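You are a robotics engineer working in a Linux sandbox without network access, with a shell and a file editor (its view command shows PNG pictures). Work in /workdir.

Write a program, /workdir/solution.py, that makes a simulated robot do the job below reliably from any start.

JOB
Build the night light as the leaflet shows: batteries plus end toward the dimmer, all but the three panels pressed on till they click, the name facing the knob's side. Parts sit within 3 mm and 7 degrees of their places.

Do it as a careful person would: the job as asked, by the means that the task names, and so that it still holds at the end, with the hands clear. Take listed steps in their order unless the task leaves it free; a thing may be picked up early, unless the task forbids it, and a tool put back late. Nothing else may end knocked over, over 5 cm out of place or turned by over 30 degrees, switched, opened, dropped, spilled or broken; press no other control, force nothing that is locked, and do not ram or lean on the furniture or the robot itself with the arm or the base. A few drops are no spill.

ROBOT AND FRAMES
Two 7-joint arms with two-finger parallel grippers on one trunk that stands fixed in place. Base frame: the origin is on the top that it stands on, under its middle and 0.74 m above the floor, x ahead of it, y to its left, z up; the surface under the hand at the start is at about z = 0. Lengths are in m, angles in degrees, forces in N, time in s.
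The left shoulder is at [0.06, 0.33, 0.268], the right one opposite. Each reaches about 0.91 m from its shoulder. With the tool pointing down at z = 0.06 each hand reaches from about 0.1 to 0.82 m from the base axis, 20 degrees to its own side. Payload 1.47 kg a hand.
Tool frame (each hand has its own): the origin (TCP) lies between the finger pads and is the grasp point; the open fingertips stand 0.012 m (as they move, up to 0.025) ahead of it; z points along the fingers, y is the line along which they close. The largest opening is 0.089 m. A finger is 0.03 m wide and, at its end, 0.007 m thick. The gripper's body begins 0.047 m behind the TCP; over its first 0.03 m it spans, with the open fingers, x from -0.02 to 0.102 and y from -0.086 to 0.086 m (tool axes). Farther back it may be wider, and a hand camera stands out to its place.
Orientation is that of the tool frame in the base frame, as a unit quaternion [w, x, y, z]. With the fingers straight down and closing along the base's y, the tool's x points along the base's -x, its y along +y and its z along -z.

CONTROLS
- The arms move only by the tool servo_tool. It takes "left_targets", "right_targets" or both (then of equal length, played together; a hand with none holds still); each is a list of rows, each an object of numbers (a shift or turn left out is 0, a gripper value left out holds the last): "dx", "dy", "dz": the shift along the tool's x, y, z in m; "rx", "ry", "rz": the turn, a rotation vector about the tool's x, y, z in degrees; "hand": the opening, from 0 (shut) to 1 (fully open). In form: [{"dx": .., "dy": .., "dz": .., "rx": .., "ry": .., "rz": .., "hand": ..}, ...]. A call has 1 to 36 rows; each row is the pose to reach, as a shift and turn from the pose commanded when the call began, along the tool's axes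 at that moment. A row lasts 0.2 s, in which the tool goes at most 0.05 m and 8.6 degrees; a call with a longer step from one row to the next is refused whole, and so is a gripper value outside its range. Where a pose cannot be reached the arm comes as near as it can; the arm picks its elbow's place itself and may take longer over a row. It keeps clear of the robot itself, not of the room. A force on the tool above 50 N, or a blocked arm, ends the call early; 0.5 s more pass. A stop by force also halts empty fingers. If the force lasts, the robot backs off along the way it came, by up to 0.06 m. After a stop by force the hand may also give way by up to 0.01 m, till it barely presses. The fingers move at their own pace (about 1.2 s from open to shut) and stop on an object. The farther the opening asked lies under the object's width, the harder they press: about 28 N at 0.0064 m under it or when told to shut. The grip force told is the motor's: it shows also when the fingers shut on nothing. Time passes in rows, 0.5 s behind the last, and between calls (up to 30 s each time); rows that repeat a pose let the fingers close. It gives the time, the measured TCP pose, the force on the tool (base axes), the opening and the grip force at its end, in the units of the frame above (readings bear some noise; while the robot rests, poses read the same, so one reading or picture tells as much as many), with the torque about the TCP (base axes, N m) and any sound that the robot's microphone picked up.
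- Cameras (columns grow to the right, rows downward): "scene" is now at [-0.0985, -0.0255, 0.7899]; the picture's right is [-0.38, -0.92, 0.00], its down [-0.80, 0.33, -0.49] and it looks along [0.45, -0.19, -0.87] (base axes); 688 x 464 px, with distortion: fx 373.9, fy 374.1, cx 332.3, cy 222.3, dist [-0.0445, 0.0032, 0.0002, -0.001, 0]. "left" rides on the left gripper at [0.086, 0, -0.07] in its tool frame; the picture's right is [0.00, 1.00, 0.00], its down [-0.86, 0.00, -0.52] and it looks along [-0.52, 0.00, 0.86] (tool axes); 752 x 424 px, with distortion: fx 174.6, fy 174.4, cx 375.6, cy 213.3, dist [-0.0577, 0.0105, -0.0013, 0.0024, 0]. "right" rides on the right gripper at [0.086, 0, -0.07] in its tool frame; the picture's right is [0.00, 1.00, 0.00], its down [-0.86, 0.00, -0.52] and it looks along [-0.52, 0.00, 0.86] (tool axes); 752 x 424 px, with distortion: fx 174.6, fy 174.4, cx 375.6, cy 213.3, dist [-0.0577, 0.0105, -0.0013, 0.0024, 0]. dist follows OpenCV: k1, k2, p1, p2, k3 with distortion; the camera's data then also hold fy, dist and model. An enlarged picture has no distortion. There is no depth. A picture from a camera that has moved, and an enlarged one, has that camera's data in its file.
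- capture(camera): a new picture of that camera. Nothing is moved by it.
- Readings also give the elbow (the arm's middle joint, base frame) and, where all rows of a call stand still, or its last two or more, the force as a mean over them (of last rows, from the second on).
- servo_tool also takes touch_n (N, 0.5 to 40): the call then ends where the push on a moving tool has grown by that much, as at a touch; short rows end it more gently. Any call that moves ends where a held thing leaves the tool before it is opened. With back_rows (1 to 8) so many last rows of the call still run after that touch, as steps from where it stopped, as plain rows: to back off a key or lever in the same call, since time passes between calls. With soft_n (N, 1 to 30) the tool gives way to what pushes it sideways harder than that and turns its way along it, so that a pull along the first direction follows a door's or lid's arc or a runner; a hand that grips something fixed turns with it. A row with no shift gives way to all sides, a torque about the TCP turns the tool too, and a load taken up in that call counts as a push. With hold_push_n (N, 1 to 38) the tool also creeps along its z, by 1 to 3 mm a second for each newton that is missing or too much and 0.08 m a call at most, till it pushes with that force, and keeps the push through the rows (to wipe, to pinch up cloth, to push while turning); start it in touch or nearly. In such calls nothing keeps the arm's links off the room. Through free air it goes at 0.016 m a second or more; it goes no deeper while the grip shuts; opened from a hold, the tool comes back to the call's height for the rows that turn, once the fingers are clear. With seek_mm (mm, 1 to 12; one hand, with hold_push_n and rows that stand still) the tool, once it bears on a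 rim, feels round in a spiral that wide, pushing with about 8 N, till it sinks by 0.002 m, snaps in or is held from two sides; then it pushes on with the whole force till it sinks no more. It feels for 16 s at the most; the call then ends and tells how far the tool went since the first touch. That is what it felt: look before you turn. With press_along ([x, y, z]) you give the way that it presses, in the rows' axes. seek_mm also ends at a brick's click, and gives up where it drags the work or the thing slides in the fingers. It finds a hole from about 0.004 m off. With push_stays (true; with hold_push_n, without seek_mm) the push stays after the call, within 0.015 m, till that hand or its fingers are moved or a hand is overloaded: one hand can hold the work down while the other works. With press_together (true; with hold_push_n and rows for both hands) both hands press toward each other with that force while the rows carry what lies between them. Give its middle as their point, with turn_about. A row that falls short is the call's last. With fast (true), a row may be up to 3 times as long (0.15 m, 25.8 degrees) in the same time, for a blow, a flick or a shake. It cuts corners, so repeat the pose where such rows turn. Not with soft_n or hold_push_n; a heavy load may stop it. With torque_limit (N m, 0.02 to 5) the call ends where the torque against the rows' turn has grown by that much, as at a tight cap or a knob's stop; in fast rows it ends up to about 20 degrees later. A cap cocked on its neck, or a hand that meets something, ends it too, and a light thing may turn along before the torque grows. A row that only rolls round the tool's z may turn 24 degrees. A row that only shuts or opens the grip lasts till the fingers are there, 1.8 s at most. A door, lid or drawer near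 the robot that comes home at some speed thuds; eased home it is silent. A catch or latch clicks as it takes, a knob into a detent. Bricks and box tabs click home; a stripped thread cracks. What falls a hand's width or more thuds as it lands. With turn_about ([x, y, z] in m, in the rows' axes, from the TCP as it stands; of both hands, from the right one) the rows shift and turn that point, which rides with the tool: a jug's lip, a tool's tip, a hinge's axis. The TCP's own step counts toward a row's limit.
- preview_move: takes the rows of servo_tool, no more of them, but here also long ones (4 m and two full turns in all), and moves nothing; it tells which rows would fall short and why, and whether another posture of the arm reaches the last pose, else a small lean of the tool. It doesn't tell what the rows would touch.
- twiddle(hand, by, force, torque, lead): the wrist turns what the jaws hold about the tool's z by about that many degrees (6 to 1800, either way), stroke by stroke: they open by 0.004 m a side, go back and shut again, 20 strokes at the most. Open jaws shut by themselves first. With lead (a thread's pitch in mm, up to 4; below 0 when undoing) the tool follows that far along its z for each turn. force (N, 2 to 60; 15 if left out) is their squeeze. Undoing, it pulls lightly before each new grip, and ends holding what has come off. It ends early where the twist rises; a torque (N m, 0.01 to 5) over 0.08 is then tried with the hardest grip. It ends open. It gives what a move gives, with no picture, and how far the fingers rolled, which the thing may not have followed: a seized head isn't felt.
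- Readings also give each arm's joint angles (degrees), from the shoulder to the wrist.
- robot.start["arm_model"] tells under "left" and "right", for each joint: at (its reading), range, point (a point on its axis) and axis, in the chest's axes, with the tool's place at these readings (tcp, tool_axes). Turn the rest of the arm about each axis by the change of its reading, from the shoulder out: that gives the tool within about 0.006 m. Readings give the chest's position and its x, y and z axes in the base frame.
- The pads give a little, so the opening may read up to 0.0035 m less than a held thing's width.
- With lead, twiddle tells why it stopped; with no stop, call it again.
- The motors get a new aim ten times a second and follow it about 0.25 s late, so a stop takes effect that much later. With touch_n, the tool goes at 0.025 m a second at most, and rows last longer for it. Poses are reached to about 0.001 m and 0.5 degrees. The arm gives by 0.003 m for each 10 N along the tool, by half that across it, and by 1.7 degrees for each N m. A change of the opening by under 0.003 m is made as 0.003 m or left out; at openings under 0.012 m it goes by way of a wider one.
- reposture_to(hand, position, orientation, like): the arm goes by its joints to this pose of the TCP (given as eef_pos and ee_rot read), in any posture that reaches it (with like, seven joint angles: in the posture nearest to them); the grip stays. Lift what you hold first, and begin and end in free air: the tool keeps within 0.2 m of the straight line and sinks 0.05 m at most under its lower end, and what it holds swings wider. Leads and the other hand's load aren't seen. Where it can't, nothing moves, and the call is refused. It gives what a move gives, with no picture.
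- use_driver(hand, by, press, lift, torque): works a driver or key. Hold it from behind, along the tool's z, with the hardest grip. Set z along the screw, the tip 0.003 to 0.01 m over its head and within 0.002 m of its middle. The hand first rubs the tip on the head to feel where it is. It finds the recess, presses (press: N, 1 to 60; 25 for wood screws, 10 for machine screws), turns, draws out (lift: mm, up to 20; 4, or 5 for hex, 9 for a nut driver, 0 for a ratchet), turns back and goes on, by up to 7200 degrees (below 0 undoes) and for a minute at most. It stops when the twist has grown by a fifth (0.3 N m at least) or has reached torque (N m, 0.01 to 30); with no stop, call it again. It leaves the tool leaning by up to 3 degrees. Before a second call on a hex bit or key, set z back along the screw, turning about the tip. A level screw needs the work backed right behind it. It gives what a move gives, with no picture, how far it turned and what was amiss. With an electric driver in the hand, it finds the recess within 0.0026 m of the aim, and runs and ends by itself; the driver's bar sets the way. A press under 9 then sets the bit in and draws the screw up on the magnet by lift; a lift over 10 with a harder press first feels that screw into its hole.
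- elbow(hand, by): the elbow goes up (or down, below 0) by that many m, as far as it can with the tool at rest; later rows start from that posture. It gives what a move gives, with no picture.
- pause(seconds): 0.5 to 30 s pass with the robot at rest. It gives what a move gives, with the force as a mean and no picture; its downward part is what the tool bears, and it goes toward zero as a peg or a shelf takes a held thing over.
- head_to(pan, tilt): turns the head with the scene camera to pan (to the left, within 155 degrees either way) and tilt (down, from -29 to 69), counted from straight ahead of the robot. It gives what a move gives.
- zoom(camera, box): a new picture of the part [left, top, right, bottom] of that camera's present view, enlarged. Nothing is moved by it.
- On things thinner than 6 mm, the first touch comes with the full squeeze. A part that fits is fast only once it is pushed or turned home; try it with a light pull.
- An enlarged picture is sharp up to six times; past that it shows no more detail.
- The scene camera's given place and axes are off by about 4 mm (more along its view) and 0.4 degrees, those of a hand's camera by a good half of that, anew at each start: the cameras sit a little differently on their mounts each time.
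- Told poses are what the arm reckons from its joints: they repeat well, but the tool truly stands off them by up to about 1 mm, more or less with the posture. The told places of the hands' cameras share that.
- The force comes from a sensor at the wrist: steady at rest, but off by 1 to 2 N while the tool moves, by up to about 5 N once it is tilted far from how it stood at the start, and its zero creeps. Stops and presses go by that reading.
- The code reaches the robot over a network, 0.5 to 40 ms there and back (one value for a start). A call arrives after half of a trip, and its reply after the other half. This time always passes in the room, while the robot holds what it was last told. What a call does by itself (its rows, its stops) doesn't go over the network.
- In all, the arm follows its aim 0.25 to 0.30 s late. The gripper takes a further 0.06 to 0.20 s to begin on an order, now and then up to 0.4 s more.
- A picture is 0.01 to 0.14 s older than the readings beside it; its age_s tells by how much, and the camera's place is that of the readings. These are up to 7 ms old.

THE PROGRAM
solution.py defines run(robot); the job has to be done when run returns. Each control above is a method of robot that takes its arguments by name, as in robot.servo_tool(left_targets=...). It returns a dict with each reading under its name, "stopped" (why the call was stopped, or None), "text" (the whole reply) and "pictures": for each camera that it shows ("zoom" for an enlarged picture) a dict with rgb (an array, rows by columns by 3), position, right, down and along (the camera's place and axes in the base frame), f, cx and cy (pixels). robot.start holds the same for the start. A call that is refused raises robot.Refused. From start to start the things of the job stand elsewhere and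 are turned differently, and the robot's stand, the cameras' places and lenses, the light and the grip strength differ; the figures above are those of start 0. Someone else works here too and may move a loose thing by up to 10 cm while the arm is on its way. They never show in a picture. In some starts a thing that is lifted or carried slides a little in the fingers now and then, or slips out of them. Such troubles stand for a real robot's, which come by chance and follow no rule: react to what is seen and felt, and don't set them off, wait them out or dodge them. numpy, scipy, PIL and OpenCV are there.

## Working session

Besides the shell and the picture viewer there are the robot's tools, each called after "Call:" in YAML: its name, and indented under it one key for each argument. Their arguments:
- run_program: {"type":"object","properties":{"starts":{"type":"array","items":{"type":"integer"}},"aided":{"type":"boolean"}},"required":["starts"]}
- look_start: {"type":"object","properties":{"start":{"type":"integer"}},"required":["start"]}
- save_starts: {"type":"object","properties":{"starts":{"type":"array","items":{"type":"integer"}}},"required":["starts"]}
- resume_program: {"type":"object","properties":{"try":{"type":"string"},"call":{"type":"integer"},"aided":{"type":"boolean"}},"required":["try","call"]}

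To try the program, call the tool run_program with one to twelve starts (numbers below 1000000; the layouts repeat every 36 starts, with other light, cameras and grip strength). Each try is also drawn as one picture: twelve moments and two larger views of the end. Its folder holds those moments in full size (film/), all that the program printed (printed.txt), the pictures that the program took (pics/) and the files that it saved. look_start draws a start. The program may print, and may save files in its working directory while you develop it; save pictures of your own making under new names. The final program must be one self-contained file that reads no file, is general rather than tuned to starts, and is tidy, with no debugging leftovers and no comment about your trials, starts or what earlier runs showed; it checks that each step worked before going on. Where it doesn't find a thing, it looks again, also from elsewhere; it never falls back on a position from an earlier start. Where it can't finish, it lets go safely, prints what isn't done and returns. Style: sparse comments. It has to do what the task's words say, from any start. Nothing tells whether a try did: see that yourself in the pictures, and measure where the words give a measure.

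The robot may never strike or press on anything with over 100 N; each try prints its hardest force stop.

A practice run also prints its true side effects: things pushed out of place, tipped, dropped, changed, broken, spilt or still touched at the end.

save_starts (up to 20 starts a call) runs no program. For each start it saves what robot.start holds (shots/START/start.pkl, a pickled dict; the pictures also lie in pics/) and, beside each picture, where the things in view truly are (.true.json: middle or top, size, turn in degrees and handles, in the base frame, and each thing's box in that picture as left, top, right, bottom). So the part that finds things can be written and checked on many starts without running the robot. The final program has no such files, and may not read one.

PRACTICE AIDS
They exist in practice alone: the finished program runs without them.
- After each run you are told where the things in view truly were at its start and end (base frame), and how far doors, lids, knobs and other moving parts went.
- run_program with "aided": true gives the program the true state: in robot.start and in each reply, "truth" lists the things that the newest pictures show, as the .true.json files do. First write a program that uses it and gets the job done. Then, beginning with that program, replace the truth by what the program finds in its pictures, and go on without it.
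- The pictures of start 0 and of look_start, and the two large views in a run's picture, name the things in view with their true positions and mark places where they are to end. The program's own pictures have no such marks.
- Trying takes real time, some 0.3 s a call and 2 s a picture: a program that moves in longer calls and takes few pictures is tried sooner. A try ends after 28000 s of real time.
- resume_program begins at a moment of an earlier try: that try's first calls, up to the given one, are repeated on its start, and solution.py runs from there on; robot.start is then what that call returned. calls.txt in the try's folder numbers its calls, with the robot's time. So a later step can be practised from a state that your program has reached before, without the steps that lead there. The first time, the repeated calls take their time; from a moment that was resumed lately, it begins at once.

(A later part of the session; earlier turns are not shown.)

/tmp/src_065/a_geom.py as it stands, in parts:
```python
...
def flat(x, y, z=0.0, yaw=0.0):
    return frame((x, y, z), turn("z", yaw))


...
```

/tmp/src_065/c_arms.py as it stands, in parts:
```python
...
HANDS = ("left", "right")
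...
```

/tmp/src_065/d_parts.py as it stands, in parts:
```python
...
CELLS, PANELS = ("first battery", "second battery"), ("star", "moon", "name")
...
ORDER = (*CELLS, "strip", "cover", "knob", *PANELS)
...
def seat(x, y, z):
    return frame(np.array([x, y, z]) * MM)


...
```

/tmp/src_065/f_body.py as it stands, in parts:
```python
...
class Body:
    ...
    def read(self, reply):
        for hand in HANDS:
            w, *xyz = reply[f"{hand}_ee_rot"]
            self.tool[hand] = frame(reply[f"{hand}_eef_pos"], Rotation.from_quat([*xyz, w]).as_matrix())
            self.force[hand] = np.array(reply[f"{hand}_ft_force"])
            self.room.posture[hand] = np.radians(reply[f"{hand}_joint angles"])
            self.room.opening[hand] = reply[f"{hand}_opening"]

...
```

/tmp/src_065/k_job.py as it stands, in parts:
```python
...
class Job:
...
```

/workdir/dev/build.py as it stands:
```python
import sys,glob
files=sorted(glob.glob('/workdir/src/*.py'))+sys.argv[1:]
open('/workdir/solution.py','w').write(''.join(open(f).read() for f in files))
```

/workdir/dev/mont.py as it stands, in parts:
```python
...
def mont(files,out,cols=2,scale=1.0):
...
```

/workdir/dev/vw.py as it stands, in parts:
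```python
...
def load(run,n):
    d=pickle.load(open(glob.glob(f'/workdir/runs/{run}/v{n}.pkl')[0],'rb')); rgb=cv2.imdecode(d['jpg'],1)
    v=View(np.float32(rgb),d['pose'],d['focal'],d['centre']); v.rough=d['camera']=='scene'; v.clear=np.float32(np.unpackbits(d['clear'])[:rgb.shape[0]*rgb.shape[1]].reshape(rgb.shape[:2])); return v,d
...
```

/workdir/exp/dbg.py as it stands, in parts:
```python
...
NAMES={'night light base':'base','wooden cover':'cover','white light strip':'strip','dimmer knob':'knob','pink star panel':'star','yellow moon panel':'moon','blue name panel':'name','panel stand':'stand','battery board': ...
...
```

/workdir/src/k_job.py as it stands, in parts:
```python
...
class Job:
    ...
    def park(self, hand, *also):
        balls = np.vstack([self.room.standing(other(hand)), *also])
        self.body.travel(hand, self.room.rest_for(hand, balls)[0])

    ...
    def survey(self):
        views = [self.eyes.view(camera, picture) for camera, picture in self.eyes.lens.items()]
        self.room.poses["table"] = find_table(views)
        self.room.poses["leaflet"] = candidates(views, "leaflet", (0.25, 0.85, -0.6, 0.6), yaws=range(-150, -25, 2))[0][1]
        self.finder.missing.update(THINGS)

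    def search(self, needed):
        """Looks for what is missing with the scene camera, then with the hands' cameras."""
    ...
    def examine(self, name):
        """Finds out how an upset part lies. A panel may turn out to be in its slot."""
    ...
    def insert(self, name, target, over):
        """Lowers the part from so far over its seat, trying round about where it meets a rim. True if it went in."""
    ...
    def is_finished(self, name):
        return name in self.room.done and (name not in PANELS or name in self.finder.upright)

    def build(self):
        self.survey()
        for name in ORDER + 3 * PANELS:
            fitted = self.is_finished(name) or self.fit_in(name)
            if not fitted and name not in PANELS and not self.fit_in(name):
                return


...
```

```bash
cd /workdir; cat src/i_plans.py
```

```text
# ---------------------------------------------------------------- choosing grasps

# In mm: width between the pads, openings to come and to let go with, height of the fingertips on the part,
# how far over its seat it first meets the night light, and how far at most it rests if it went in right.
Handling = namedtuple("Handling", "width entry release tips meets rests")
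HANDLING = {
    **dict.fromkeys(CELLS, Handling(14, 26, 20, 4, 9.5, 8)), "strip": Handling(14, 28, 19, 7.7, 5.5, 3.4),
    "cover": Handling(58, 76, 70, 18, 5, 2.9), "knob": Handling(21, 36, 29, 4, 7, 5.3),
    "star": Handling(4, 20, 14, 51, 12, 7), "name": Handling(4, 20, 14, 78, 12, 7), "moon": Handling(4, 20, 14, 52, 12, 7),
}
# In mm: how high up a fallen panel can be taken by its edges, and its width there.
EDGE_HOLDS = {"star": ((44, 28), (6, 18)), "moon": ((59, 45.7), (6, 26)), "name": ((78, 71.4), (55, 71.4), (6, 50))}
# The way round that a battery is taken slantwise, how far past its middle, and its width there.
CELL_HOLDS = ((0, 0, 49.5), (180, 0, 49.5), (90, 0, 14), (-90, 0, 14), (90, -12, 14), (-90, -12, 14))
# The pose is the tool's in the part's frame. Only a final grasp will do for bringing the part into its seat.
Grasp = namedtuple("Grasp", "cost pose width entry release final")
Put = namedtuple("Put", "merit column twin")
Plan = namedtuple("Plan", "merit grasp column")


def top_grasps(name):
    part = HANDLING[name]
    offsets = {"strip": (0, 25, -25, 50, -50), "cover": (0, 30, -30, 60, -60)}.get(name, (0,))
    tilts = (0, 15, -15, 30, -30, 45, -45, 55, -55)[:1 if name in CELLS else 9 if name in PANELS else 5]
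    rolls = (0, 12, -12, 24, -24) if name in CELLS else (0,)
    yaws = range(0, 360, 30) if name == "knob" else (0, 180)
    for offset, yaw, tilt, roll in itertools.product(offsets, yaws, tilts, rolls):
        tips = part.tips + (13 * np.sin(np.radians(abs(tilt))) if name in ("strip", "knob") else 9 * (abs(tilt) > 30))
        axis = 7 if name in CELLS else tips
        pivot = pointing_down((offset * MM, 0, axis * MM), yaw) @ frame(rotation=turn("y", tilt) @ turn("x", roll))
        cost = (abs(offset) / 15 + abs(tilt) / (2 if name == "strip" else 5) + abs(roll) / 4) * MM
        tool = pivot @ frame((0, 0, (axis - tips) * MM - tip_lead(part.width * MM)))
        # A camera that comes close over the cover would see nothing of the base.
        blind = name == "cover" and np.all(np.abs(apply(tool, (0.086, 0, -0.07))) < (0.13, 1, 0.07))
        yield Grasp(cost, tool, *np.multiply(part[:3], MM), not blind)


def sparing_grasps():
    """Shallow and off-centre grasps of a battery that is hemmed in: by its sides, or by its ends."""
    sides = [((x, 0, z), yaw, 14) for x in (0, 14, -14, 28, -28) for z in (3, 6) for yaw in (0, 180)]
    ends = [((0.3, y, z), yaw, 49.5) for y in (0, 11, -11) for z in (5, 10) for yaw in (90, -90)]
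    for tips, yaw, width in sides + ends:
        tool = pointing_down(np.multiply(tips, MM), yaw) @ frame((0, 0, -tip_lead(width * MM)))
        cost = 20 + tips[2] / 2 + np.hypot(*tips[:2]) / 8
        yield Grasp(cost * MM, tool, *np.array([width, width + 12, width + 7]) * MM, False)


def corner_holds(name):
    """Where the corner of a finger may go: a frame whose x is gripped, the tilt from its z to its y,
    how deep and how high in it, the width there (all in mm), and whether that is a final grasp."""
    if name == "knob":
        for yaw, tilt in itertools.product(range(0, 360, 30), (45, 35, 55, 135, 125)):
            reach = 1 + 29 * np.sin(np.radians(tilt))
            yield flat(0, 0, 0, yaw), tilt, 10.3, reach if tilt < 90 else 17 - reach, 21.3, tilt < 90
    elif name in CELLS:
        for tilt, (yaw, depth, width) in itertools.product((45, 30, 55), CELL_HOLDS):
            across, up, _ = turn("z", tilt) @ (28.6, 0, 0)
            yield flat(0, 0, 0, yaw), tilt, depth + across, 2 + up, width, False
    elif name in PANELS:
        for yaw, tilt, (height, width) in itertools.product((0, 180), (45, 35, 55, 70, 90), EDGE_HOLDS[name]):
            yield flat(0, 0, 0, yaw), tilt, 2.2, height, width, height > 12
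    elif name in PLAIN:
        middle, half = BULK[name][0]
        for end, side, tilt, height in itertools.product((90, -90), range(0, 360, 90), (45, 35, 55, 90), (20, 50)):
            spin = turn("y", end) @ turn("z", side)
            width, thickness, _ = 2 * half @ np.abs(spin) / MM
            yield middle @ frame(rotation=spin), tilt, min(20, thickness - 1.5) - thickness / 2, height, width, False


def corner_grasps(name):
    """Slanted grasps, by the fingers' corners, with which a quarter turn stands a lying part up."""
    for (place, tilt, depth, height, width, final), camera_side in itertools.product(corner_holds(name), (1, -1)):
        spin = turn("x", -tilt) @ turn("z", -90 * camera_side) @ DOWN
        corner = (14.3 * MM * (-camera_side if tilt <= 90 else camera_side), 0, tip_lead(width * MM) - 0.9 * MM)
        tool = place @ frame(np.array([0, -depth, height]) * MM, spin) @ frame(np.negative(corner))
        cost = 20 + abs(tilt % 90.1 - 45) / 8 + 4 * (not final) + 2 * (name in PLAIN and height > 20) + 4 * (name in CELLS)
        yield Grasp(cost * MM, tool, *np.array([width, width + 12, width + 7]) * MM, final)


@functools.cache
def grasps(name):
    """All ways to hold a part, cheapest first; each also with jaws that open less, for a tight place."""
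    wide = [*top_grasps(name), *(sparing_grasps() if name in CELLS else ()), *corner_grasps(name)]
    tight = [grasp._replace(cost=grasp.cost + 5 * MM, entry=grasp.width + 6 * MM,
                            release=min(grasp.release, grasp.width + 6 * MM)) for grasp in wide]
    return sorted(wide + tight, key=lambda grasp: grasp.cost)


def fingertips(opening):
    outside = opening / 2 + 0.007
    return np.array(list(itertools.product((-0.0143, 0.0143), (-outside, outside), [tip_lead(opening) - 0.9 * MM])))


def twins(name, pose):
    """The poses in which a part looks and works the same."""
    if name in CELLS:
        return [pose @ LYING @ flat(0, 0, 0, roll) @ inv(LYING) for roll in range(-24, 25, 12)]
    return [pose @ flat(0, 0, 0, yaw) for yaw in range(0, 360, {"knob": 30, "strip": 180}.get(name, 360))]


def stage_of(name, pose):
    return int(np.argmax([max(pose[2, :3] @ rest[2, :3] for rest in rests) for rests in RESTS[name]]))


def best_of(options):
    return max(filter(None, options), key=lambda option: option[0], default=None)


class Planner:
    MIDDLE = (0.3, 0.0)

    def __init__(self, room):
        self.room, self.shoves = room, []

    def column(self, name, pose, hand, grasp, loaded):
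        """The way down to take a part in that pose with that grasp or, if loaded, to put it there; or None."""
        tool = pose @ grasp.pose
        if tool[2, 2] > -0.55 or abs(tool[2, 1]) > 0.65:
            return None
        holder, seated = holder_of(name, pose), self.room.is_seated(name, pose)
        opening = grasp.release if loaded else grasp.entry
        tips = apply(tool, np.vstack([fingertips(opening), fingertips(grasp.width)]))
        if tips[:, 2].min() < (pose[2, 3] if holder else 0) - 1.5 * MM or seated and not grasp.final:
            return None
        touching = [thing for thing in self.room.built if thing != "knob"] if seated else [holder]
        height = CELL_HEIGHT - pose[2, 3] if loaded and name in CELLS else self.room.climb(name, pose)
        shut = finger_balls(grasp.width)
        with self.room.without(name):
            if name in CELLS and box_gaps(apply(tool, shut[None, :, :3]), shut[:, 3], self.room.boxes(touching))[0] < -1.5 * MM:
                return None
            return self.room.column(hand, tool, height, opening, (name, inv(grasp.pose)), touching)

    def picks(self, name, pose):
        """A function that gives, and remembers, the column for taking the part with a hand and its nth grasp."""
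        return functools.cache(lambda hand, n: self.column(name, pose, hand, grasps(name)[n], loaded=False))

    def to_put(self, name, hand, grasp, pose):
        """The best column for putting the part there with level jaws, and the twin pose that goes with it.
        A panel held by its edges may go in either way round; the name is then turned afterwards."""
        turned = [pose @ flat(0, 0, 0, 180)] if name in PANELS and grasp.width > 0.01 and pose[2, 2] > 0.9 else []
        options = []
        for twin in twins(name, pose) + turned:
            column = abs((twin @ grasp.pose)[2, 1]) < 0.1 and self.column(name, twin, hand, grasp, loaded=True)
            detour = 0.012 * (name == "name" and twin[:3, 1] @ pose[:3, 1] < 0)
            options.append(column and Put(column.merit - detour, column, inv(pose) @ twin))
        return best_of(options)

    def to_carry(self, name, picks, goal, enough=ENOUGH_ROOM - 0.005):
        best = None
        for n, grasp in enumerate(grasps(name)):
            if best and best.merit > enough - grasp.cost:
                break
            for hand in HANDS:
                pick = picks(hand, n)
                put = pick and (not best or pick.merit - grasp.cost > best.merit) and self.to_put(name, hand, grasp, goal)
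                best = best_of([best, put and Plan(min(pick.merit, put.merit) - grasp.cost, grasp, pick)])
        return best

    def room_round(self, name, poses):
        """How far a part in each of those poses is from all else."""
        balls = balls_round(name)
        with self.room.without(name):
            return box_gaps(np.array([apply(pose, balls[:, :3]) for pose in poses]), balls[:, 3], self.room.boxes())

    def free_places(self, name, stage):
        """Free places for a part on the table, the roomiest first."""
        for rest in RESTS[name][stage]:
            spots = np.array([flat(x, y, 0, yaw) for x in np.arange(0.2, 0.46, 0.04)
                              for y in np.arange(-0.42, 0.3, 0.04) for yaw in range(0, 360, 30)])
            gaps = self.room_round(name, spots @ rest)
            merits = np.minimum(gaps, 0.06) - 0.05 * np.linalg.norm(spots[:, :2, 3] - self.MIDDLE, axis=1)
            yield from (spots[i] @ rest for i in np.argsort(-merits)[:280:7] if gaps[i] > 0.015)

    def stopovers(self, name, start, reaches):
        """The free places that reaches accepts and from which the part can be carried to its seat, or a stage nearer."""
        direct = filter(reaches, self.free_places(name, 0))
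        for _ in range(8):
            plans = [(self.to_carry(name, self.picks(name, place), self.room.seat(name)), place)
                     for place in itertools.islice(direct, 6)]
            plans = sorted((pair for pair in plans if pair[0]), key=lambda pair: -pair[0].merit)
            yield from (place for _, place in plans)
        for stage in range(1, stage_of(name, start) + 1):
            for place in filter(reaches, self.free_places(name, stage)):
                picks = self.picks(name, place)
                if any(self.to_carry(name, picks, goal, -1) for goal in self.free_places(name, stage - 1)):
                    yield place

    def to_fetch(self, name):
        """A plan to carry the part to its seat, or else to a stopover."""
        start = self.room.poses[name]
        carry = functools.partial(self.to_carry, name, self.picks(name, start))
        stopovers = self.stopovers(name, start, lambda place: carry(place, -1))
        return carry(self.room.seat(name)) or next(map(carry, stopovers), None)

    def to_shove(self, name):
        """For a part that is hemmed in: the column over it, the tool's pose on it and a step into the open; or None."""
        pose = self.room.poses[name]
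        middle, centres = middle_of(name, pose), apply(pose, balls_round(name)[:, :3])
        steps = np.array([turn("z", yaw)[:, 0] for yaw in range(0, 360, 30)]) * (0.024 if name in ROUND else 0.05)
        merits = sum(self.room_round(name, [frame(share * step) @ pose for step in steps]) for share in (0.3, 1))
        merits -= 0.3 * np.linalg.norm((middle + steps)[:, :2] - self.MIDDLE, axis=1)
        for place, step in self.shoves:
            merits -= 0.02 * (np.linalg.norm(place - middle) < 0.012) * (unit(steps) @ unit(step)).clip(0) ** 3
        points = [middle, *centres[np.argsort(np.linalg.norm(centres - middle, axis=1))][3:20:4]]
        tops = [point + (1 - first_hit(point + UP, -UP[None], [(SOLIDS[name], pose)])[1].clip(0, 2)) * UP for point in points]
        steps = steps[np.argsort(-merits)[:3]]
        for step, top, tilt, yaw, hand in itertools.product(steps, tops, (0, 30), range(0, 360, 30), HANDS):
            tool = pointing_down(top, yaw) @ frame(rotation=turn("y", tilt)) @ frame((0, 0, -tip_lead(0)))
            with self.room.without(name):
                start, end = (self.room.column(hand, at, 0.11, 0.0, touching=[None]) for at in (tool, frame(step) @ tool))
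            if start and end:
                self.shoves.append((middle, step))
                return start, tool, step
        return None

    def to_make_room(self):
        """For a bare base that stands against the robot's feet: a plan to take it by its sides, and a step away; or None."""
        base, (middle, half) = self.room.poses["base"], BULK["cover"][0]
        feet = np.vstack([MAST_BALLS[0], *(self.room.standing(hand)[0] for hand in HANDS)])
        steps = [0.02 * turn("z", yaw)[:, 0] for yaw in range(0, 360, 15)]
        moved = [frame(step) @ base for step in steps]
        gap, *gaps = (box_gaps(feet[None, :, :3], feet[:, 3], [(pose @ middle, half)])[0] for pose in [base, *moved])
        gaps = np.minimum(gaps, self.room_round("base", moved))
        if self.room.built != ["base"] or gap > min(0.012, gaps.max() - 0.004):
            return None
        step, plans = steps[gaps.argmax()], []
        for grasp, hand in itertools.product((grasp for grasp in top_grasps("cover") if grasp.pose[2, 2] < -0.99), HANDS):
            grasp = grasp._replace(pose=raised(grasp.pose, (2 - HANDLING["cover"].tips) * MM))
            start, end = (self.room.column(hand, pose @ grasp.pose, TRAVEL_HEIGHT, grasp.entry, touching=["base"])
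                          for pose in (base, frame(step) @ base))
            plans.append(start and end and Plan(min(start.merit, end.merit) - grasp.cost, grasp, start))
        return best_of(plans) and (best_of(plans), step)

    def to_straighten(self, name):
        """A plan for bringing the open jaws down round a panel that leans in its slot."""
        plans = []
        for grasp, hand in itertools.product((grasp._replace(entry=0.03) for grasp in top_grasps(name)), HANDS):
            column = self.column(name, self.room.seat(name), hand, grasp, loaded=False)
            plans.append(column and Plan(column.merit - grasp.cost, grasp, column))
        return best_of(plans)

    def to_press(self, name):
        """A plan for pressing on the part's top with the shut fingertips."""
        top, seat, best = 2 * BULK[name][0][1][2], self.room.seat(name), None
        for roll in (0, 12, -12, 24, -24):
            cost = abs(roll) / 3 * MM
            if best and best.merit > ENOUGH_ROOM - 0.005 - cost:
                break
            for yaw, hand in itertools.product(range(0, 360, 30 if name in ("knob", "cover") else 180), HANDS):
                edge = pointing_down((0, 0, top), yaw) @ frame(rotation=turn("x", roll))
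                tool = edge @ frame((0, -0.006 * np.sign(roll), -tip_lead(0)))
                column = self.room.column(hand, seat @ tool, self.room.climb(name, seat) - top, 0.0, touching=self.room.built)
                best = best_of([best, column and Plan(column.merit - cost, Grasp(cost, tool, 0, 0, 0, True), column)])
        return best
```

```bash
cd /workdir/runs/064_start545; awk '$2>560' calls.txt | awk '{k=substr($4,1,4); if(k!=p){printf "%s%s:%s(%s)", (n>1?"x" n " ":" "), $1,k,int($2); n=0} n++; p=k}' | fold -w 4000; echo; cat /workdir/exp/mode_lean.py; cat /workdir/dev/mont.py
```

```text
 456:zoom(560) 457:serv(563)x13 470:repo(574)x2 472:serv(577)x2 474:paus(582) 475:zoom(582) 476:serv(586)x2 478:paus(591) 479:zoom(591) 480:serv(593)x6 486:paus(600) 487:zoom(600) 488:repo(600) 489:paus(602) 490:repo(604)x4 494:serv(613) 495:paus(614) 496:zoom(614) 497:repo(616)x2 499:paus(619) 500:zoom(619) 501:repo(621)x2 503:paus(624) 504:zoom(624) 505:serv(634) 506:repo(635)x2 508:serv(641)x14 522:repo(656)x3 525:serv(664) 526:paus(665) 527:zoom(665) 528:repo(667)x2 530:paus(670) 531:zoom(670) 532:repo(673) 533:paus(674) 534:zoom(674) 535:paus(692)x2 537:repo(708)x2 539:serv(712) 540:head(713) 541:paus(714) 542:capt(714) 543:zoom(714)x6 549:repo(717)x3 552:paus(721) 553:zoom(721) 554:repo(723)x4 558:paus(730) 559:zoom(730) 560:repo(732)x4 564:paus(738) 565:zoom(738) 566:repo(741)x2 568:paus(745) 569:zoom(745) 570:repo(748)x2 572:paus(752) 573:zoom(752) 574:repo(754) 575:paus(756) 576:zoom(756) 577:serv(766) 578:repo(768)x4 582:serv(778)x14 596:repo(791)x3 599:serv(797) 600:paus(798) 601:zoom(798) 602:repo(799)x3 605:paus(803) 606:zoom(803) 607:repo(804)x2 609:paus(808) 610:zoom(808) 611:paus(827) 612:repo(830)x3 615:head(834) 616:paus(835) 617:capt(835) 618:zoom(835)x6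 624:repo(839)x2 626:paus(843) 627:zoom(843) 628:repo(845)x4 632:paus(853) 633:zoom(853) 634:repo(855)x4 638:paus(860) 639:zoom(860) 640:repo(863)x2 642:paus(867) 643:zoom(867) 644:repo(869)x3 647:paus(875) 648:zoom(875) 649:repo(877)x2 651:paus(879) 652:zoom(879) 653:serv(889) 654:repo(892)x4 658:serv(902)x10 668:repo(913)x3 671:serv(921) 672:paus(922) 673:zoom(922) 674:repo(923)x3 677:paus(927) 678:zoom(927) 679:repo(928)x2 681:paus(932) 682:zoom(932) 683:serv(944) 684:repo(945)x3 687:serv(951)x10 697:repo(962)x4 701:serv(971) 702:paus(972) 703:zoom(972) 704:repo(975) 705:paus(976) 706:zoom(976) 707:repo(979) 708:paus(980) 709:zoom(980) 710:paus(989) 711:repo(990)x2 713:head(993) 714:paus(994) 715:capt(994) 716:zoom(994)x6 722:repo(998)x6 728:paus(1007) 729:zoom(1007) 730:repo(1010)x4 734:paus(1017) 735:zoom(1017) 736:repo(1019)x4 740:paus(1025) 741:zoom(1025) 742:repo(1028)x2 744:paus(1031) 745:zoom(1031) 746:repo(1035)x2 748:paus(1039) 749:zoom(1039) 750:repo(1041) 751:paus(1042) 752:zoom(1042) 753:serv(1052) 754:repo(1053)x4 758:serv(1063)x13 771:repo(1076)x2 773:serv(1079) 774:paus(1080) 775:zoom(1080) 776:repo(1081)x3 779:paus(1086) 780:zoom(1086) 781:repo(1087)x2 783:paus(1091) 784:zoom(1091) 785:serv(1097) 786:repo(1100)x6 792:serv(1114) 793:paus(1115) 794:zoom(1115) 795:serv(1120)x2 797:paus(1126) 798:zoom(1126) 799:serv(1127)x6 805:paus(1135) 806:serv(1136) 807:repo(1138) 808:serv(1142) 809:paus(1143) 810:zoom(1143) 811:serv(1147)x2 813:paus(1153) 814:zoom(1153) 815:serv(1155)x6 821:paus(1162) 822:serv(1163) 823:repo(1167)x3 826:serv(1171) 827:head(1172) 828:paus(1173) 829:capt(1173) 830:zoom(1173)x6 836:repo(1177)x2 838:paus(1180) 839:zoom(1180) 840:repo(1181)x4 844:paus(1188) 845:zoom(1188) 846:repo(1190)x4 850:paus(1196) 851:zoom(1196) 852:repo(1199)x2 854:paus(1202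) 855:zoom(1202) 856:repo(1205)x2 858:paus(1209) 859:zoom(1209) 860:repo(1212) 861:paus(1213) 862:zoom(1213) 863:serv(1220) 864:repo(1221)x5 869:serv(1231) 870:paus(1232) 871:zoom(1232) 872:serv(1236)x2 874:paus(1242) 875:zoom(1242) 876:serv(1243)x2 878:paus(1247) 879:serv(1248)x2 881:repo(1253)x5 886:serv(1265)x13 899:repo(1278)x4 903:serv(1284) 904:paus(1285) 905:zoom(1285) 906:repo(1286)x2 908:paus(1290) 909:zoom(1290) 910:repo(1293) 911:paus(1294) 912:zoom(1294) 913:serv(1299) 914:repo(1301)x3 917:serv(1307) 918:paus(1308) 919:zoom(1308) 920:serv(1311)x2 922:paus(1317) 923:zoom(1317) 924:serv(1319)x6 930:paus(1325) 931:zoom(1325) 932:repo(1327)x7 939:paus(1334) 940:zoom(1334) 941:serv(1339) 942:paus(1340) 943:zoom(1340) 944:serv(1341)x30 974:paus(1368) 975:zoom(1368)x2 977:serv(1371) 978:repo(1374)x6 984:serv(1386) 985:paus(1387) 986:zoom(1387)x2 988:paus(1390) 989:repo(1391) 990:serv(1395) 991:paus(1396) 992:zoom(1396) 993:serv(1401)x2 995:paus(1405) 996:zoom(1405) 997:serv(1408)
x6 1003:paus(1414) 1004:zoom(1414) 1005:repo(1416)x5 1010:paus(1423) 1011:zoom(1423) 1012:serv(1427) 1013:paus(1428) 1014:zoom(1428) 1015:serv(1429)x30 1045:paus(1456) 1046:zoom(1456)x3 1049:repo(1460)x2 1051:serv(1463)x2 1053:paus(1468) 1054:zoom(1468) 1055:serv(1473)x2 1057:paus(1477) 1058:zoom(1477) 1059:serv(1479)x6 1065:paus(1486) 1066:zoom(1486) 1067:repo(1488)x9 1076:paus(1499) 1077:zoom(1499) 1078:serv(1503) 1079:paus(1504) 1080:zoom(1504) 1081:serv(1505)x30 1111:paus(1532) 1112:zoom(1532)x4 1116:repo(1535)


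# debug: resumed at the end of a finished try; tips panels on purpose, then lets the job's rounds stand them up
import glob, types
def truth_now(job):
    T = {}
    for cam in ('left', 'right', 'scene'):
        T.update({NAMES.get(t['name']): t for t in job.body.robot.capture(camera=cam).get('truth', [])})
    return T
def tilts(job):
    T = truth_now(job); return {n: T[n]['tilt'] for n in PANELS if n in T}
def run(robot):
    now = robot.start; T = {}
    for cam in ('left', 'right', 'scene'):
        T.update({NAMES.get(t['name']): t for t in robot.capture(camera=cam).get('truth', [])})
    starts = {s: pickle.load(open(f'/workdir/shots/{s}/start.pkl', 'rb')) for s in ENDS}
    s = min(ENDS, key=lambda s: np.linalg.norm(np.subtract(ENDS[s], T['cover']['centre'][:2])))
    robot.start = starts[s]
    job = Job(robot); job.survey(); job.body.read(now); job.finder.missing.clear()
    room = job.room
    room.poses['base'] = flat(*T['cover']['centre'][:2], 0, T['cover']['yaw'])
    for n in ('stand', 'board'):
        if n in T: room.poses[n] = flat(*T[n]['centre'][:2], 0, T[n]['yaw'])
    for n in ORDER: room.poses[n] = room.seat(n)
    room.built += list(ORDER); room.done += list(ORDER)
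    rng = np.random.default_rng(s); job.survey = lambda: None
    for trial in range(2):
        for name in PANELS:
            plan = job.planner.to_straighten(name)
            if not plan: _print('no plan', name); continue
            hand = job.hand = plan.column.hand; job.approach(plan)
            job.finder.measure_anchor(job.finder.spot(hand, 'cover'), 2, 1)
            aim = room.seat(name) @ plan.grasp.pose
            for h in (0.045, 0): job.guarded(hand, raised(aim, h))
            job.body.nudge(hand, room.seat(name)[:3, 1] * rng.choice((-1, 1)) * (13 + (7.5 if name == 'name' else 7 if name == 'star' else 5.5)) * MM, step=0.004)
            job.guarded(hand, aim); job.rise(hand)
        before = tilts(job); job.finder.upright.clear()
        job.check_panels('name'); seen = sorted(job.finder.upright); calls = DBG['calls']
        job.build()
        _print(s, 'tipped', before, 'seen upright', seen, '->', tilts(job), 'upright', sorted(job.finder.upright), 'calls', DBG['calls'] - calls)
    for hand in HANDS: job.park(hand)
    _print(tilts(job))
ENDS = {510: (.392, -.119), 511: (.229, -.222), 514: (.204, -.264), 516: (.133, -.155), 517: (.237, -.18), 518: (.313, -.037), 520: (.199, -.082), 521: (.241, -.163)}
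import sys,cv2,numpy as np
def mont(files,out,cols=2,scale=1.0):
    ims=[cv2.imread(f) if isinstance(f,str) else f for f in files]
    H=max(i.shape[0] for i in ims);W=max(i.shape[1] for i in ims)
    T=[]
    for f,i in zip(files,ims):
        t=np.zeros((H,W,3),np.uint8);t[:i.shape[0],:i.shape[1]]=i
        if scale!=1: t=cv2.resize(t,None,fx=scale,fy=scale,interpolation=cv2.INTER_AREA if scale<1 else cv2.INTER_CUBIC)
        if isinstance(f,str): cv2.putText(t,f.split('/')[-1][:-4],(4,14),0,.45,(0,0,255),1)
        T.append(t)
    while len(T)%cols:T.append(np.zeros_like(T[0]))
    cv2.imwrite(out,np.vstack([np.hstack(T[i:i+cols]) for i in range(0,len(T),cols)]))
if __name__=='__main__':
    mont(sys.argv[4:],sys.argv[1],int(sys.argv[2]),float(sys.argv[3]))
```

```bash
cd /workdir/runs/064_start545/pics; python3 /workdir/dev/mont.py /workdir/pics/m.png 4 0.55 $(for n in 496 500 504 527 531 534 601 606 610 673 678 682 703 706 709 775 780 784 794 798 871 875 905 909; do ls *${n}_zoom.png | head -1; done)
```

```text
ls: cannot access '*496_zoom.png': No such file or directory
ls: cannot access '*504_zoom.png': No such file or directory
ls: cannot access '*527_zoom.png': No such file or directory
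ls: cannot access '*531_zoom.png': No such file or directory
ls: cannot access '*534_zoom.png': No such file or directory
ls: cannot access '*601_zoom.png': No such file or directory
ls: cannot access '*606_zoom.png': No such file or directory
ls: cannot access '*610_zoom.png': No such file or directory
ls: cannot access '*678_zoom.png': No such file or directory
ls: cannot access '*682_zoom.png': No such file or directory
ls: cannot access '*703_zoom.png': No such file or directory
ls: cannot access '*706_zoom.png': No such file or directory
ls: cannot access '*709_zoom.png': No such file or directory
ls: cannot access '*780_zoom.png': No such file or directory
ls: cannot access '*794_zoom.png': No such file or directory
ls: cannot access '*798_zoom.png': No such file or directory
ls: cannot access '*875_zoom.png': No such file or directory
ls: cannot access '*905_zoom.png': No such file or directory
```

View /workdir/pics/m.png

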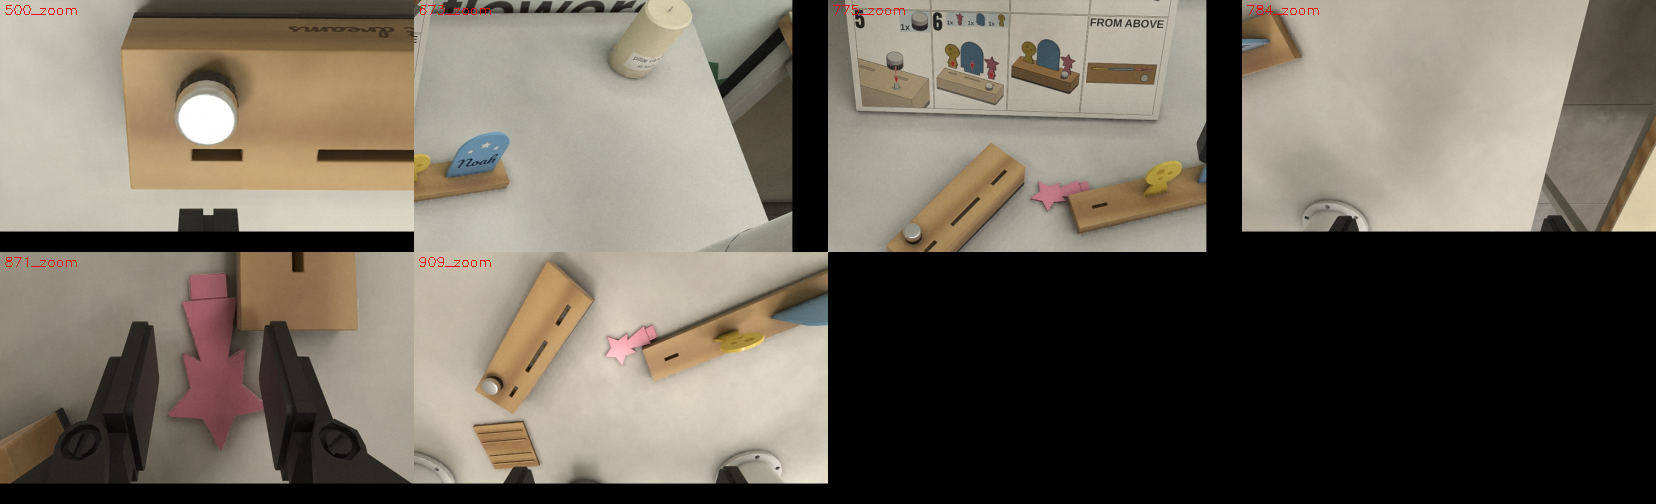

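```bash
cd /workdir/runs/064_start545/pics; ls *.png | sort -n | tr '\n' ' ' | sed 's/_zoom.png//g'; echo; cd ../film; python3 - <<'EOF'
import sys; sys.path.insert(0,'/workdir/dev')
from mont import *
import glob
ims=[]
for f in sorted(glob.glob('*.png'))[3:]:
    im=cv2.imread(f); im=cv2.resize(im[90:260,270:540],None,fx=2,fy=2,interpolation=cv2.INTER_CUBIC); cv2.putText(im,f,(4,16),0,.6,(0,0,255),2); ims.append(im)
mont(ims,'/workdir/pics/m.png',3,1)
EOF
```

```text
000_left.png 000_right.png 000_scene.png 008 009 012_scene.png 013 014 015 016 017 018 027 032 041 056 060 081 082 100 105 114 124 128 147 148 165 169 184 190 194 200 205 242 246 283 288 296 303 307 325 326 350 354 363 374 378 416 435 439 448 456 459 499 500 520 524 533 542 546 550 574 579 582 591_scene.png 592 593 594 595 596 597 602 608 614 618 623 626 652 657 661 669_scene.png 670 671 672 673 674 675 679 685 691 695 700 705 726 732 736 757 761 764 770_scene.png 771 772 773 774 775 776 784 790 796 800 804 807 831 836 840 851 855 867 871 887_scene.png 888 889 890 891 892 893 897 903 909 913 917 920 929 934 964 968 971 979 983 991 1001 1004 1036 1037 1048 1049 1054 1058 1066 1073 1076 1109 1110 1111 1117 1121 1129 1140 1143 1176 1177 1178 1179 
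```

View /workdir/pics/m.png

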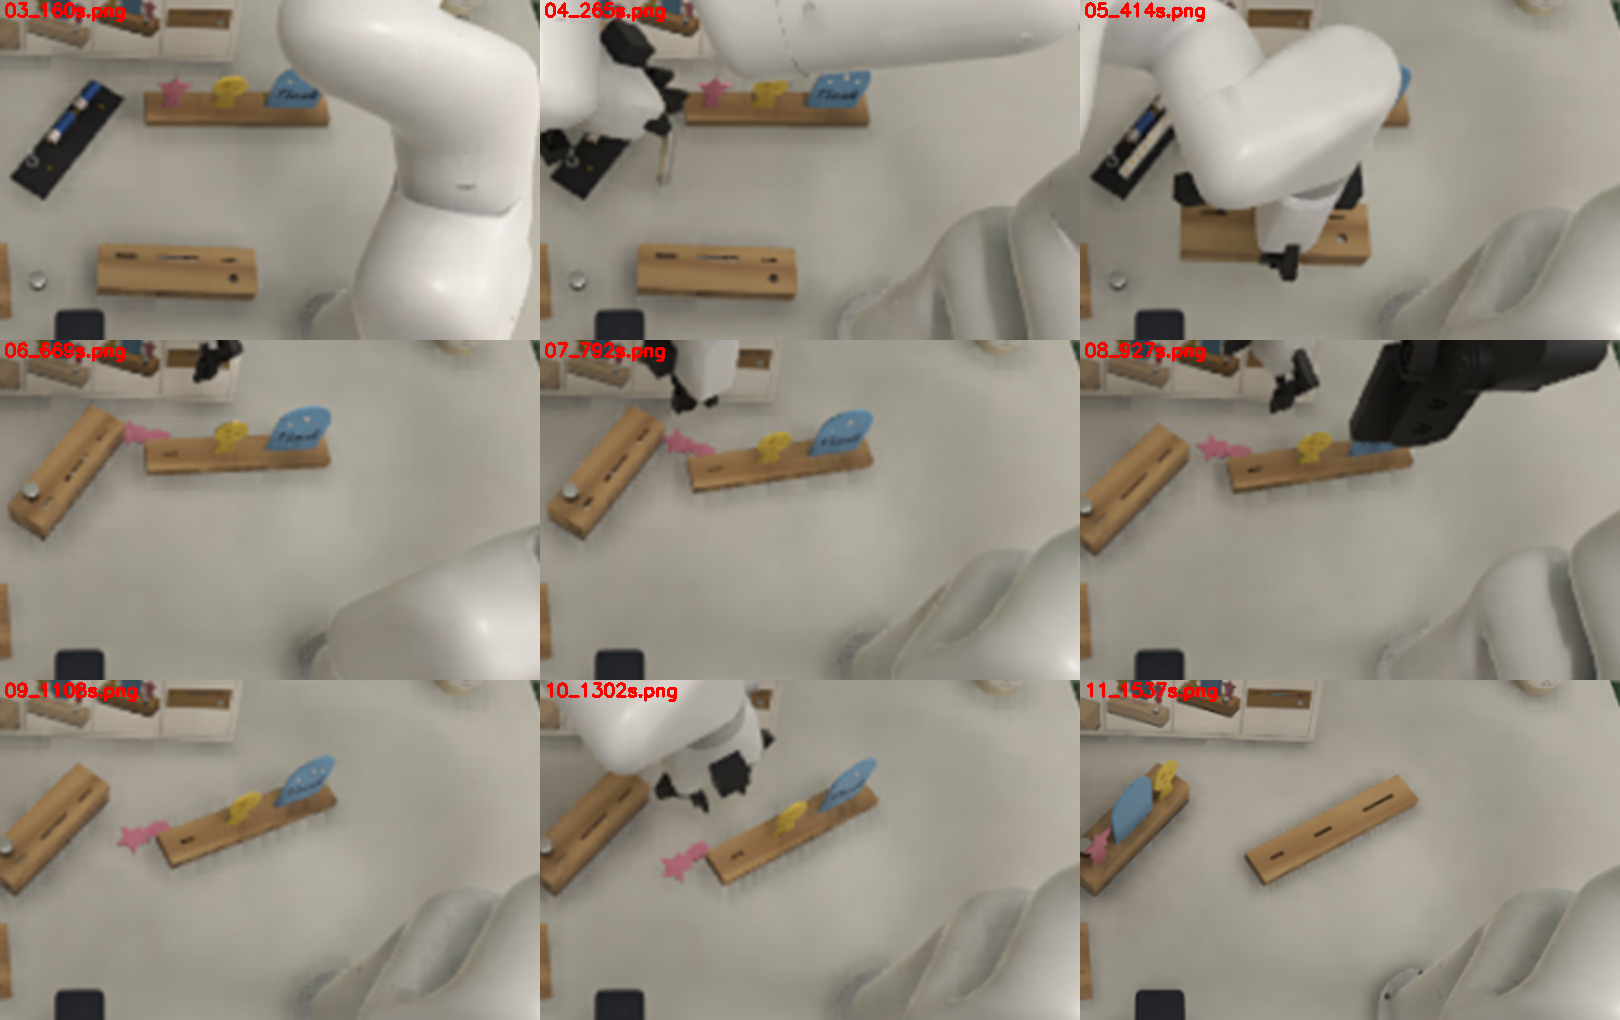

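```bash
cd /workdir/runs; for r in 035 040 043 049 063 064; do cat ${r}_*/printed.txt; done | sed 's/in row [0-9]* //; s/(left hand)//; s/(right hand)//; s/the left /the X /; s/the right /the X /' | cut -c1-90 | sort | uniq -c | sort -rn; cat ../dev/t_nopick.py; cat ../exp/mode_panels.py; cat ../exp/drop.py
```

```text
     68 The night light is built.
     34 Trouble: stopped : the held thing left the tool; the commanded pose is now the measured on
     20 Trouble: the star is not found.
     11 Trouble: the strip is not seen well from near.
     11 Trouble: the first battery is not where it seemed to be.
     10 Trouble: no hand can take the first battery.
      8 Trouble: the strip lies differently.
      8 Trouble: the cover lies differently.
      8 Trouble: the cover is not seen well from near.
      7 Trouble: the knob lies differently.
      7 Trouble: the knob is not seen well from near.
      5 Trouble: the cover is not where it seemed to be.
      5 Trouble: the cover can be set down nowhere.
      4 Trouble: no hand can take the star.
      3 Trouble: the X arm has no free way.
      2 Trouble: the strip is not where it seemed to be.
      2 Trouble: the star is not where it seemed to be.
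      2 Trouble: the moon has not gone in.
      2 Trouble: the fingers missed the star.
      2 Trouble: the cover has not gone in.
      2 Trouble: the X hand met something.
      2 Trouble: reposture_to was refused: it found no way there; nothing moved.
      2 Not done: first battery, second battery, strip, cover, knob, star, moon, name.
      1 Trouble: the star is not in its seat.
      1 Trouble: the moon lies differently.
      1 Trouble: the knob is not where it seemed to be.
      1 Trouble: the cover sits askew.
      1 Trouble: the cover has not clicked.
      1 Trouble: the base lies differently.
      1 Trouble: the X arm took another posture.
      1 Not done: star.
      1 Not done: cover, knob, star, moon, name.
import sys,re,glob
for R in sorted(glob.glob(f'/workdir/runs/{sys.argv[1]}*')):
    out=[]
    for l in open(R+'/log.txt'):
        m=re.match(r'\[(\d+)/(\d+)\] +(.*)',l)
        if not m: continue
        c,p,t=m.groups(); t=t.replace(' battery','').replace('the ','').replace('first','1').replace('second','2')
        if t.startswith('plan'):
            w=t.replace('[',' ').replace(']',' ').split(); out.append(f"P{w[1]}:{w[2][0]}{float(w[3]):.0f}"+(f"t{w[-1]}" if w[-1]!='0' else ''))
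        elif t.startswith('made'): out.append(f"M@{p}")
        elif t.startswith('grip'): out.append(f"g{float(t.split()[1])*1e3:.0f}")
        elif t.startswith("DROP"): out.append("\n  D")
        elif t.startswith('PRINT'): out.append(f"<{p}:"+re.sub(r'Trouble: |stopped( in row \d+)? \(\w+ hand\): |; commanded.*|\.$','',t[6:]).replace('is not where it seemed to be','miss').replace('is not seen well from near','unwell').replace('lies differently','diff').replace('no hand can take','nohand')[:40]+'>')
    print('==',R.split('/')[-1],' '.join(out))
ORDER = ("cover", "knob", *PANELS)
arm_drops(["knob", *PANELS])
def build(self):
    self.survey()
    for name in ORDER:
        if not self.fit_in(name) and name == 'cover': return
Job.build = build


# debug: lets parts fall once
RNG = np.random.default_rng()
def arm_drops(names, lift=0.55):
    DBG['drops'] = {n: 'lift' if RNG.random() < lift else 'travel' for n in names}
def _drop(body, hand):
    name = body.room.load[hand][0]; DBG['drops'].pop(name)
    log('DROP', name, body.tool[hand][:3, 3].round(3), round(lean_of(body.tool[hand])))
    body.grip(hand, body.room.opening[hand] + 0.005); body.call('pause', seconds=0.5); body.grip(hand, 0)
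    raise Trouble('left the tool')
_rise = Job.rise
def rise(self, hand):
    load = self.room.load[hand]
    if load and DBG.get('drops', {}).get(load[0]) == 'lift':
        self.body.nudge(hand, RNG.uniform(0.01, 0.11) * UP); _drop(self.body, hand)
    _rise(self, hand)
Job.rise = rise
_travel = Body.travel
def travel(self, hand, goal):
    load = self.room.load[hand]
    if load and DBG.get('drops', {}).get(load[0]) == 'travel':
        way = self.room.way(hand, goal)
        if way:
            nodes = [self.room.posture[hand], *way]; u = RNG.uniform(0.1, len(way)); i = int(u)
            for q in [*nodes[1:i + 1], nodes[i] + (u - i) * (nodes[i + 1] - nodes[i])]:
                for p in np.linspace(self.room.posture[hand], q, int(np.abs(q - self.room.posture[hand])[:6].max()) + 2)[1:]:
                    tool = self.room.arms[hand].tool_at(p)[0]; x, y, z, w = Rotation.from_matrix(tool[:3, :3]).as_quat().tolist()
                    self.call("reposture_to", hand=hand, position=tool[:3, 3].tolist(), orientation=[w, x, y, z], like=np.degrees(p).tolist())
            _drop(self, hand)
    _travel(self, hand, goal)
Body.travel = travel
_print = lambda *a, _p=_print, **k: _p(*a, **k) if k or not str(a[0]).startswith('Trouble') else None
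```

Call:
save_starts:
  starts: [545]

```text
shots/545: start.pkl, pics/000_scene.true.json, pics/000_right.true.json, pics/000_left.true.json
```

```bash
cd /workdir; cat > exp/mode_resume.py <<'EOF'


# debug: resumed in the middle of try START with the parts BUILT in place
START, BUILT = 545, (*CELLS, 'strip', 'cover', 'knob')
def truth_now(robot):
    T = {}
    for cam in ('left', 'right', 'scene'):
        T.update({NAMES.get(t['name']): t for t in robot.capture(camera=cam).get('truth', [])})
    return T
def show(T): _print({n: (T[n]['centre'], T[n]['yaw'], T[n].get('tilt')) for n in ('cover', 'stand', *PANELS) if n in T})
def run(robot):
    now = robot.start; robot.start = pickle.load(open(f'/workdir/shots/{START}/start.pkl', 'rb'))
    job = Job(robot); job.survey(); job.body.read(now); room = job.room
    T = truth_now(robot); show(T)
    room.poses['base'] = flat(*T['cover']['centre'][:2], 0, T['cover']['yaw'])
    for n in BUILT: room.poses[n] = room.seat(n)
    room.built += list(BUILT); room.done += list(BUILT); job.finder.missing -= {'base', *BUILT}
    job.finder.upset.add('star'); job.survey = lambda: None
    job.search({'star'})
    if ONLY_LOOK: job.examine('star'); pickle.dump((room.poses, room.posture), open('/workdir/dev/st545.pkl', 'wb')); return
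    job.build()
    for hand in HANDS: job.park(hand)
    show(truth_now(robot)); _print([n for n in ORDER if not job.is_finished(n)])
ONLY_LOOK = True
EOF
python3 dev/build.py exp/dbg.py exp/mode_resume.py
```

```text
(no output)
```

Call:
resume_program:
  try: "064_start545"
  call: 489
  aided: true

```text
start 545: the program ran to its end; ended at 642 s after 37 calls; force stops 0; side effects: none; picture: runs/067_start545/film.png
truly, at the start (base frame, m): night light base middle [0.348, 0.013, 0.026], turned 145.0 degrees; yellow moon panel middle [0.389, -0.204, 0.046], turned -90.0 degrees; blue name panel middle [0.389, -0.299, 0.06], turned -90.0 degrees; pink star panel middle [0.39, -0.129, 0.046], turned -90.0 degrees; battery middle [0.112, 0.132, 0.013], turned -84.0 degrees; battery middle [0.161, 0.137, 0.013], turned -84.0 degrees; white light strip middle [0.362, 0.196, 0.007], turned 156.0 degrees; wooden cover middle [0.144, -0.121, 0.018], turned -93.0 degrees; dimmer knob middle [0.137, 0.054, 0.009], turned 80.0 degrees; panel stand middle [0.389, -0.224, 0.009], turned -90.0 degrees; leaflet middle [0.58, -0.024, 0.133], turned -93.0 degrees; battery board middle [0.135, 0.134, 0.005], turned -84.0 degrees
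truly, at the end (base frame, m): night light base middle [0.346, 0.015, 0.026], turned 145.0 degrees; yellow moon panel middle [0.389, -0.204, 0.046], turned -91.0 degrees; blue name panel middle [0.389, -0.299, 0.06], turned -91.0 degrees; pink star panel middle [0.442, -0.107, 0.002], turned 151.0 degrees; white light strip middle [0.339, 0.004, 0.024], turned 145.0 degrees; wooden cover middle [0.346, 0.015, 0.026], turned 145.0 degrees; dimmer knob middle [0.297, 0.063, 0.053], turned 70.0 degrees; leaflet middle [0.58, -0.024, 0.133], turned -93.0 degrees; panel stand middle [0.389, -0.224, 0.009], turned -91.0 degrees; battery board middle [0.135, 0.134, 0.005], turned -84.0 degrees
{'cover': ([0.346, 0.015, 0.026], 145.0, 0), 'stand': ([0.389, -0.224, 0.009], -91.0, 0), 'star': ([0.442, -0.107, 0.002], 151.0, 90), 'moon': ([0.389, -0.204, 0.046], -91.0, 0), 'name': ([0.389, -0.299, 0.06], -91.0, 0)}
```

```bash
cd /workdir/dev; cat ../runs/067_start545/log.txt | tail -12; ls st545.pkl; ls ../runs/067_start545/*.pkl | tr '\n' ' '; cat ../src/c_arms.py | sed -n 1,45p; OMP_NUM_THREADS=1 PYTHONPATH=.:$PYTHONPATH python3 vw.py 067_start545 3 0.7 $(ls ../runs/067_start545/v*.pkl | sed 's/.*\/v//; s/.pkl//' | sort -n | tail -3 | sed 's/$/r/')
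```

```text
[18/9]    recognise star 3 []
[18/9]    recognise moon 3 ['1.49/z5/t0']
[18/9]   stock stand [ 395.2 -226.4    0. ] -90.3
[18/9]    recognise board 4 ['1.67/z0/t0']
[18/9]   stock board [140.1 133.2   0. ] 95.8
[18/9]   stock star [ 443.4 -106.     0. ] 0.0 err [ 1.4  1.  39. ] -151.0 tilt 90
[18/9]    recognise moon 3 ['1.49/z5/t0']
[18/9]   stock moon [ 391.7 -204.4    5. ] -88.9 err [0.5 2.7 0. ] 2.1 tilt 0
[18/9]    recognise name 4 ['1.61/z5/t0']
[18/9]   stock name [ 391.5 -299.5    5. ] -89.7 err [0.5 2.5 0. ] 1.3 tilt 0
[34/12]    recognise star 11 ['1.64/z2/t90']
[34/12]   made star [ 422.4 -141.9    2. ] -29.4 err [0.1 1.  0. ] 179.6 tilt 90
st545.pkl
../runs/067_start545/v0.pkl ../runs/067_start545/v1.pkl ../runs/067_start545/v10.pkl ../runs/067_start545/v11.pkl ../runs/067_start545/v12.pkl ../runs/067_start545/v2.pkl ../runs/067_start545/v4.pkl ../runs/067_start545/v5.pkl ../runs/067_start545/v6.pkl ../runs/067_start545/v7.pkl ../runs/067_start545/v8.pkl ../runs/067_start545/v9.pkl 

# ---------------------------------------------------------------- the arms' kinematics and bulk

HANDS = ("left", "right")
DOWN = np.diag([-1.0, 1.0, -1.0])
JOINT_REACH = np.array([0.5, 0.5, 0.35, 0.4, 0.25, 0.25, 0.1])


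def pointing_down(xyz, yaw):
    """The tool pose whose camera looks toward yaw."""
    return frame(xyz, turn("z", yaw) @ DOWN)


def tip_lead(opening):
    """How far the fingertips stand ahead of the TCP."""
    return np.sqrt(0.055 ** 2 - (opening / 2 - 0.009) ** 2) - 0.0299


def chain(first, last=None, count=1):
    return np.linspace(first, first if last is None else last, count) * MM


def hand_balls(opening):
    """Balls (x, y, z, radius) in the tool frame that cover the hand behind its fingers."""
    half, back = opening / 2 / MM, (tip_lead(opening) - tip_lead(0.018)) / MM
    balls = [chain((86, 0, -72, 22)), chain((68, 0, -92, 12), (42, 0, -125, 12), 3),
             chain((-45, 0, -105, 27)), chain((0, 0, -105, 40), (0, 0, -145, 46), 2)]
    for side in (-1, 1):
        balls += [chain((0, side * 27, -72, 28), (0, side * 24, -110, 34), 2),
                  chain((0, side * (half + 10), back - 26, 16), (0, side * (half + 27), back - 50, 16), 2),
                  chain((0, side * (half / 2 + 42), back / 2 - 80, 16))]
    return np.vstack(balls)


def finger_balls(opening):
    half, tip = opening / 2 / MM, tip_lead(opening) / MM
    pads = [(x, 3.5, z, 4 + z / 10) for x in (-10, 0, 10) for z in (4, 14, 26)] + [(0, 8, 17, 7), (0, 8, 28, 7)]
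    return np.array([(x, side * (half + y), tip - z, radius) for x, y, z, radius in pads for side in (-1, 1)]) * MM


# By link, in mm from the shoulder of the upright left arm; the right arm is its mirror image.
ARM_BALLS = [
    (0, chain((0, 0, -245, 68), (0, 0, -140, 52), 3)),
    (1, chain((0, 15, -75, 54), (0, 40, 0, 54), 2)),
```

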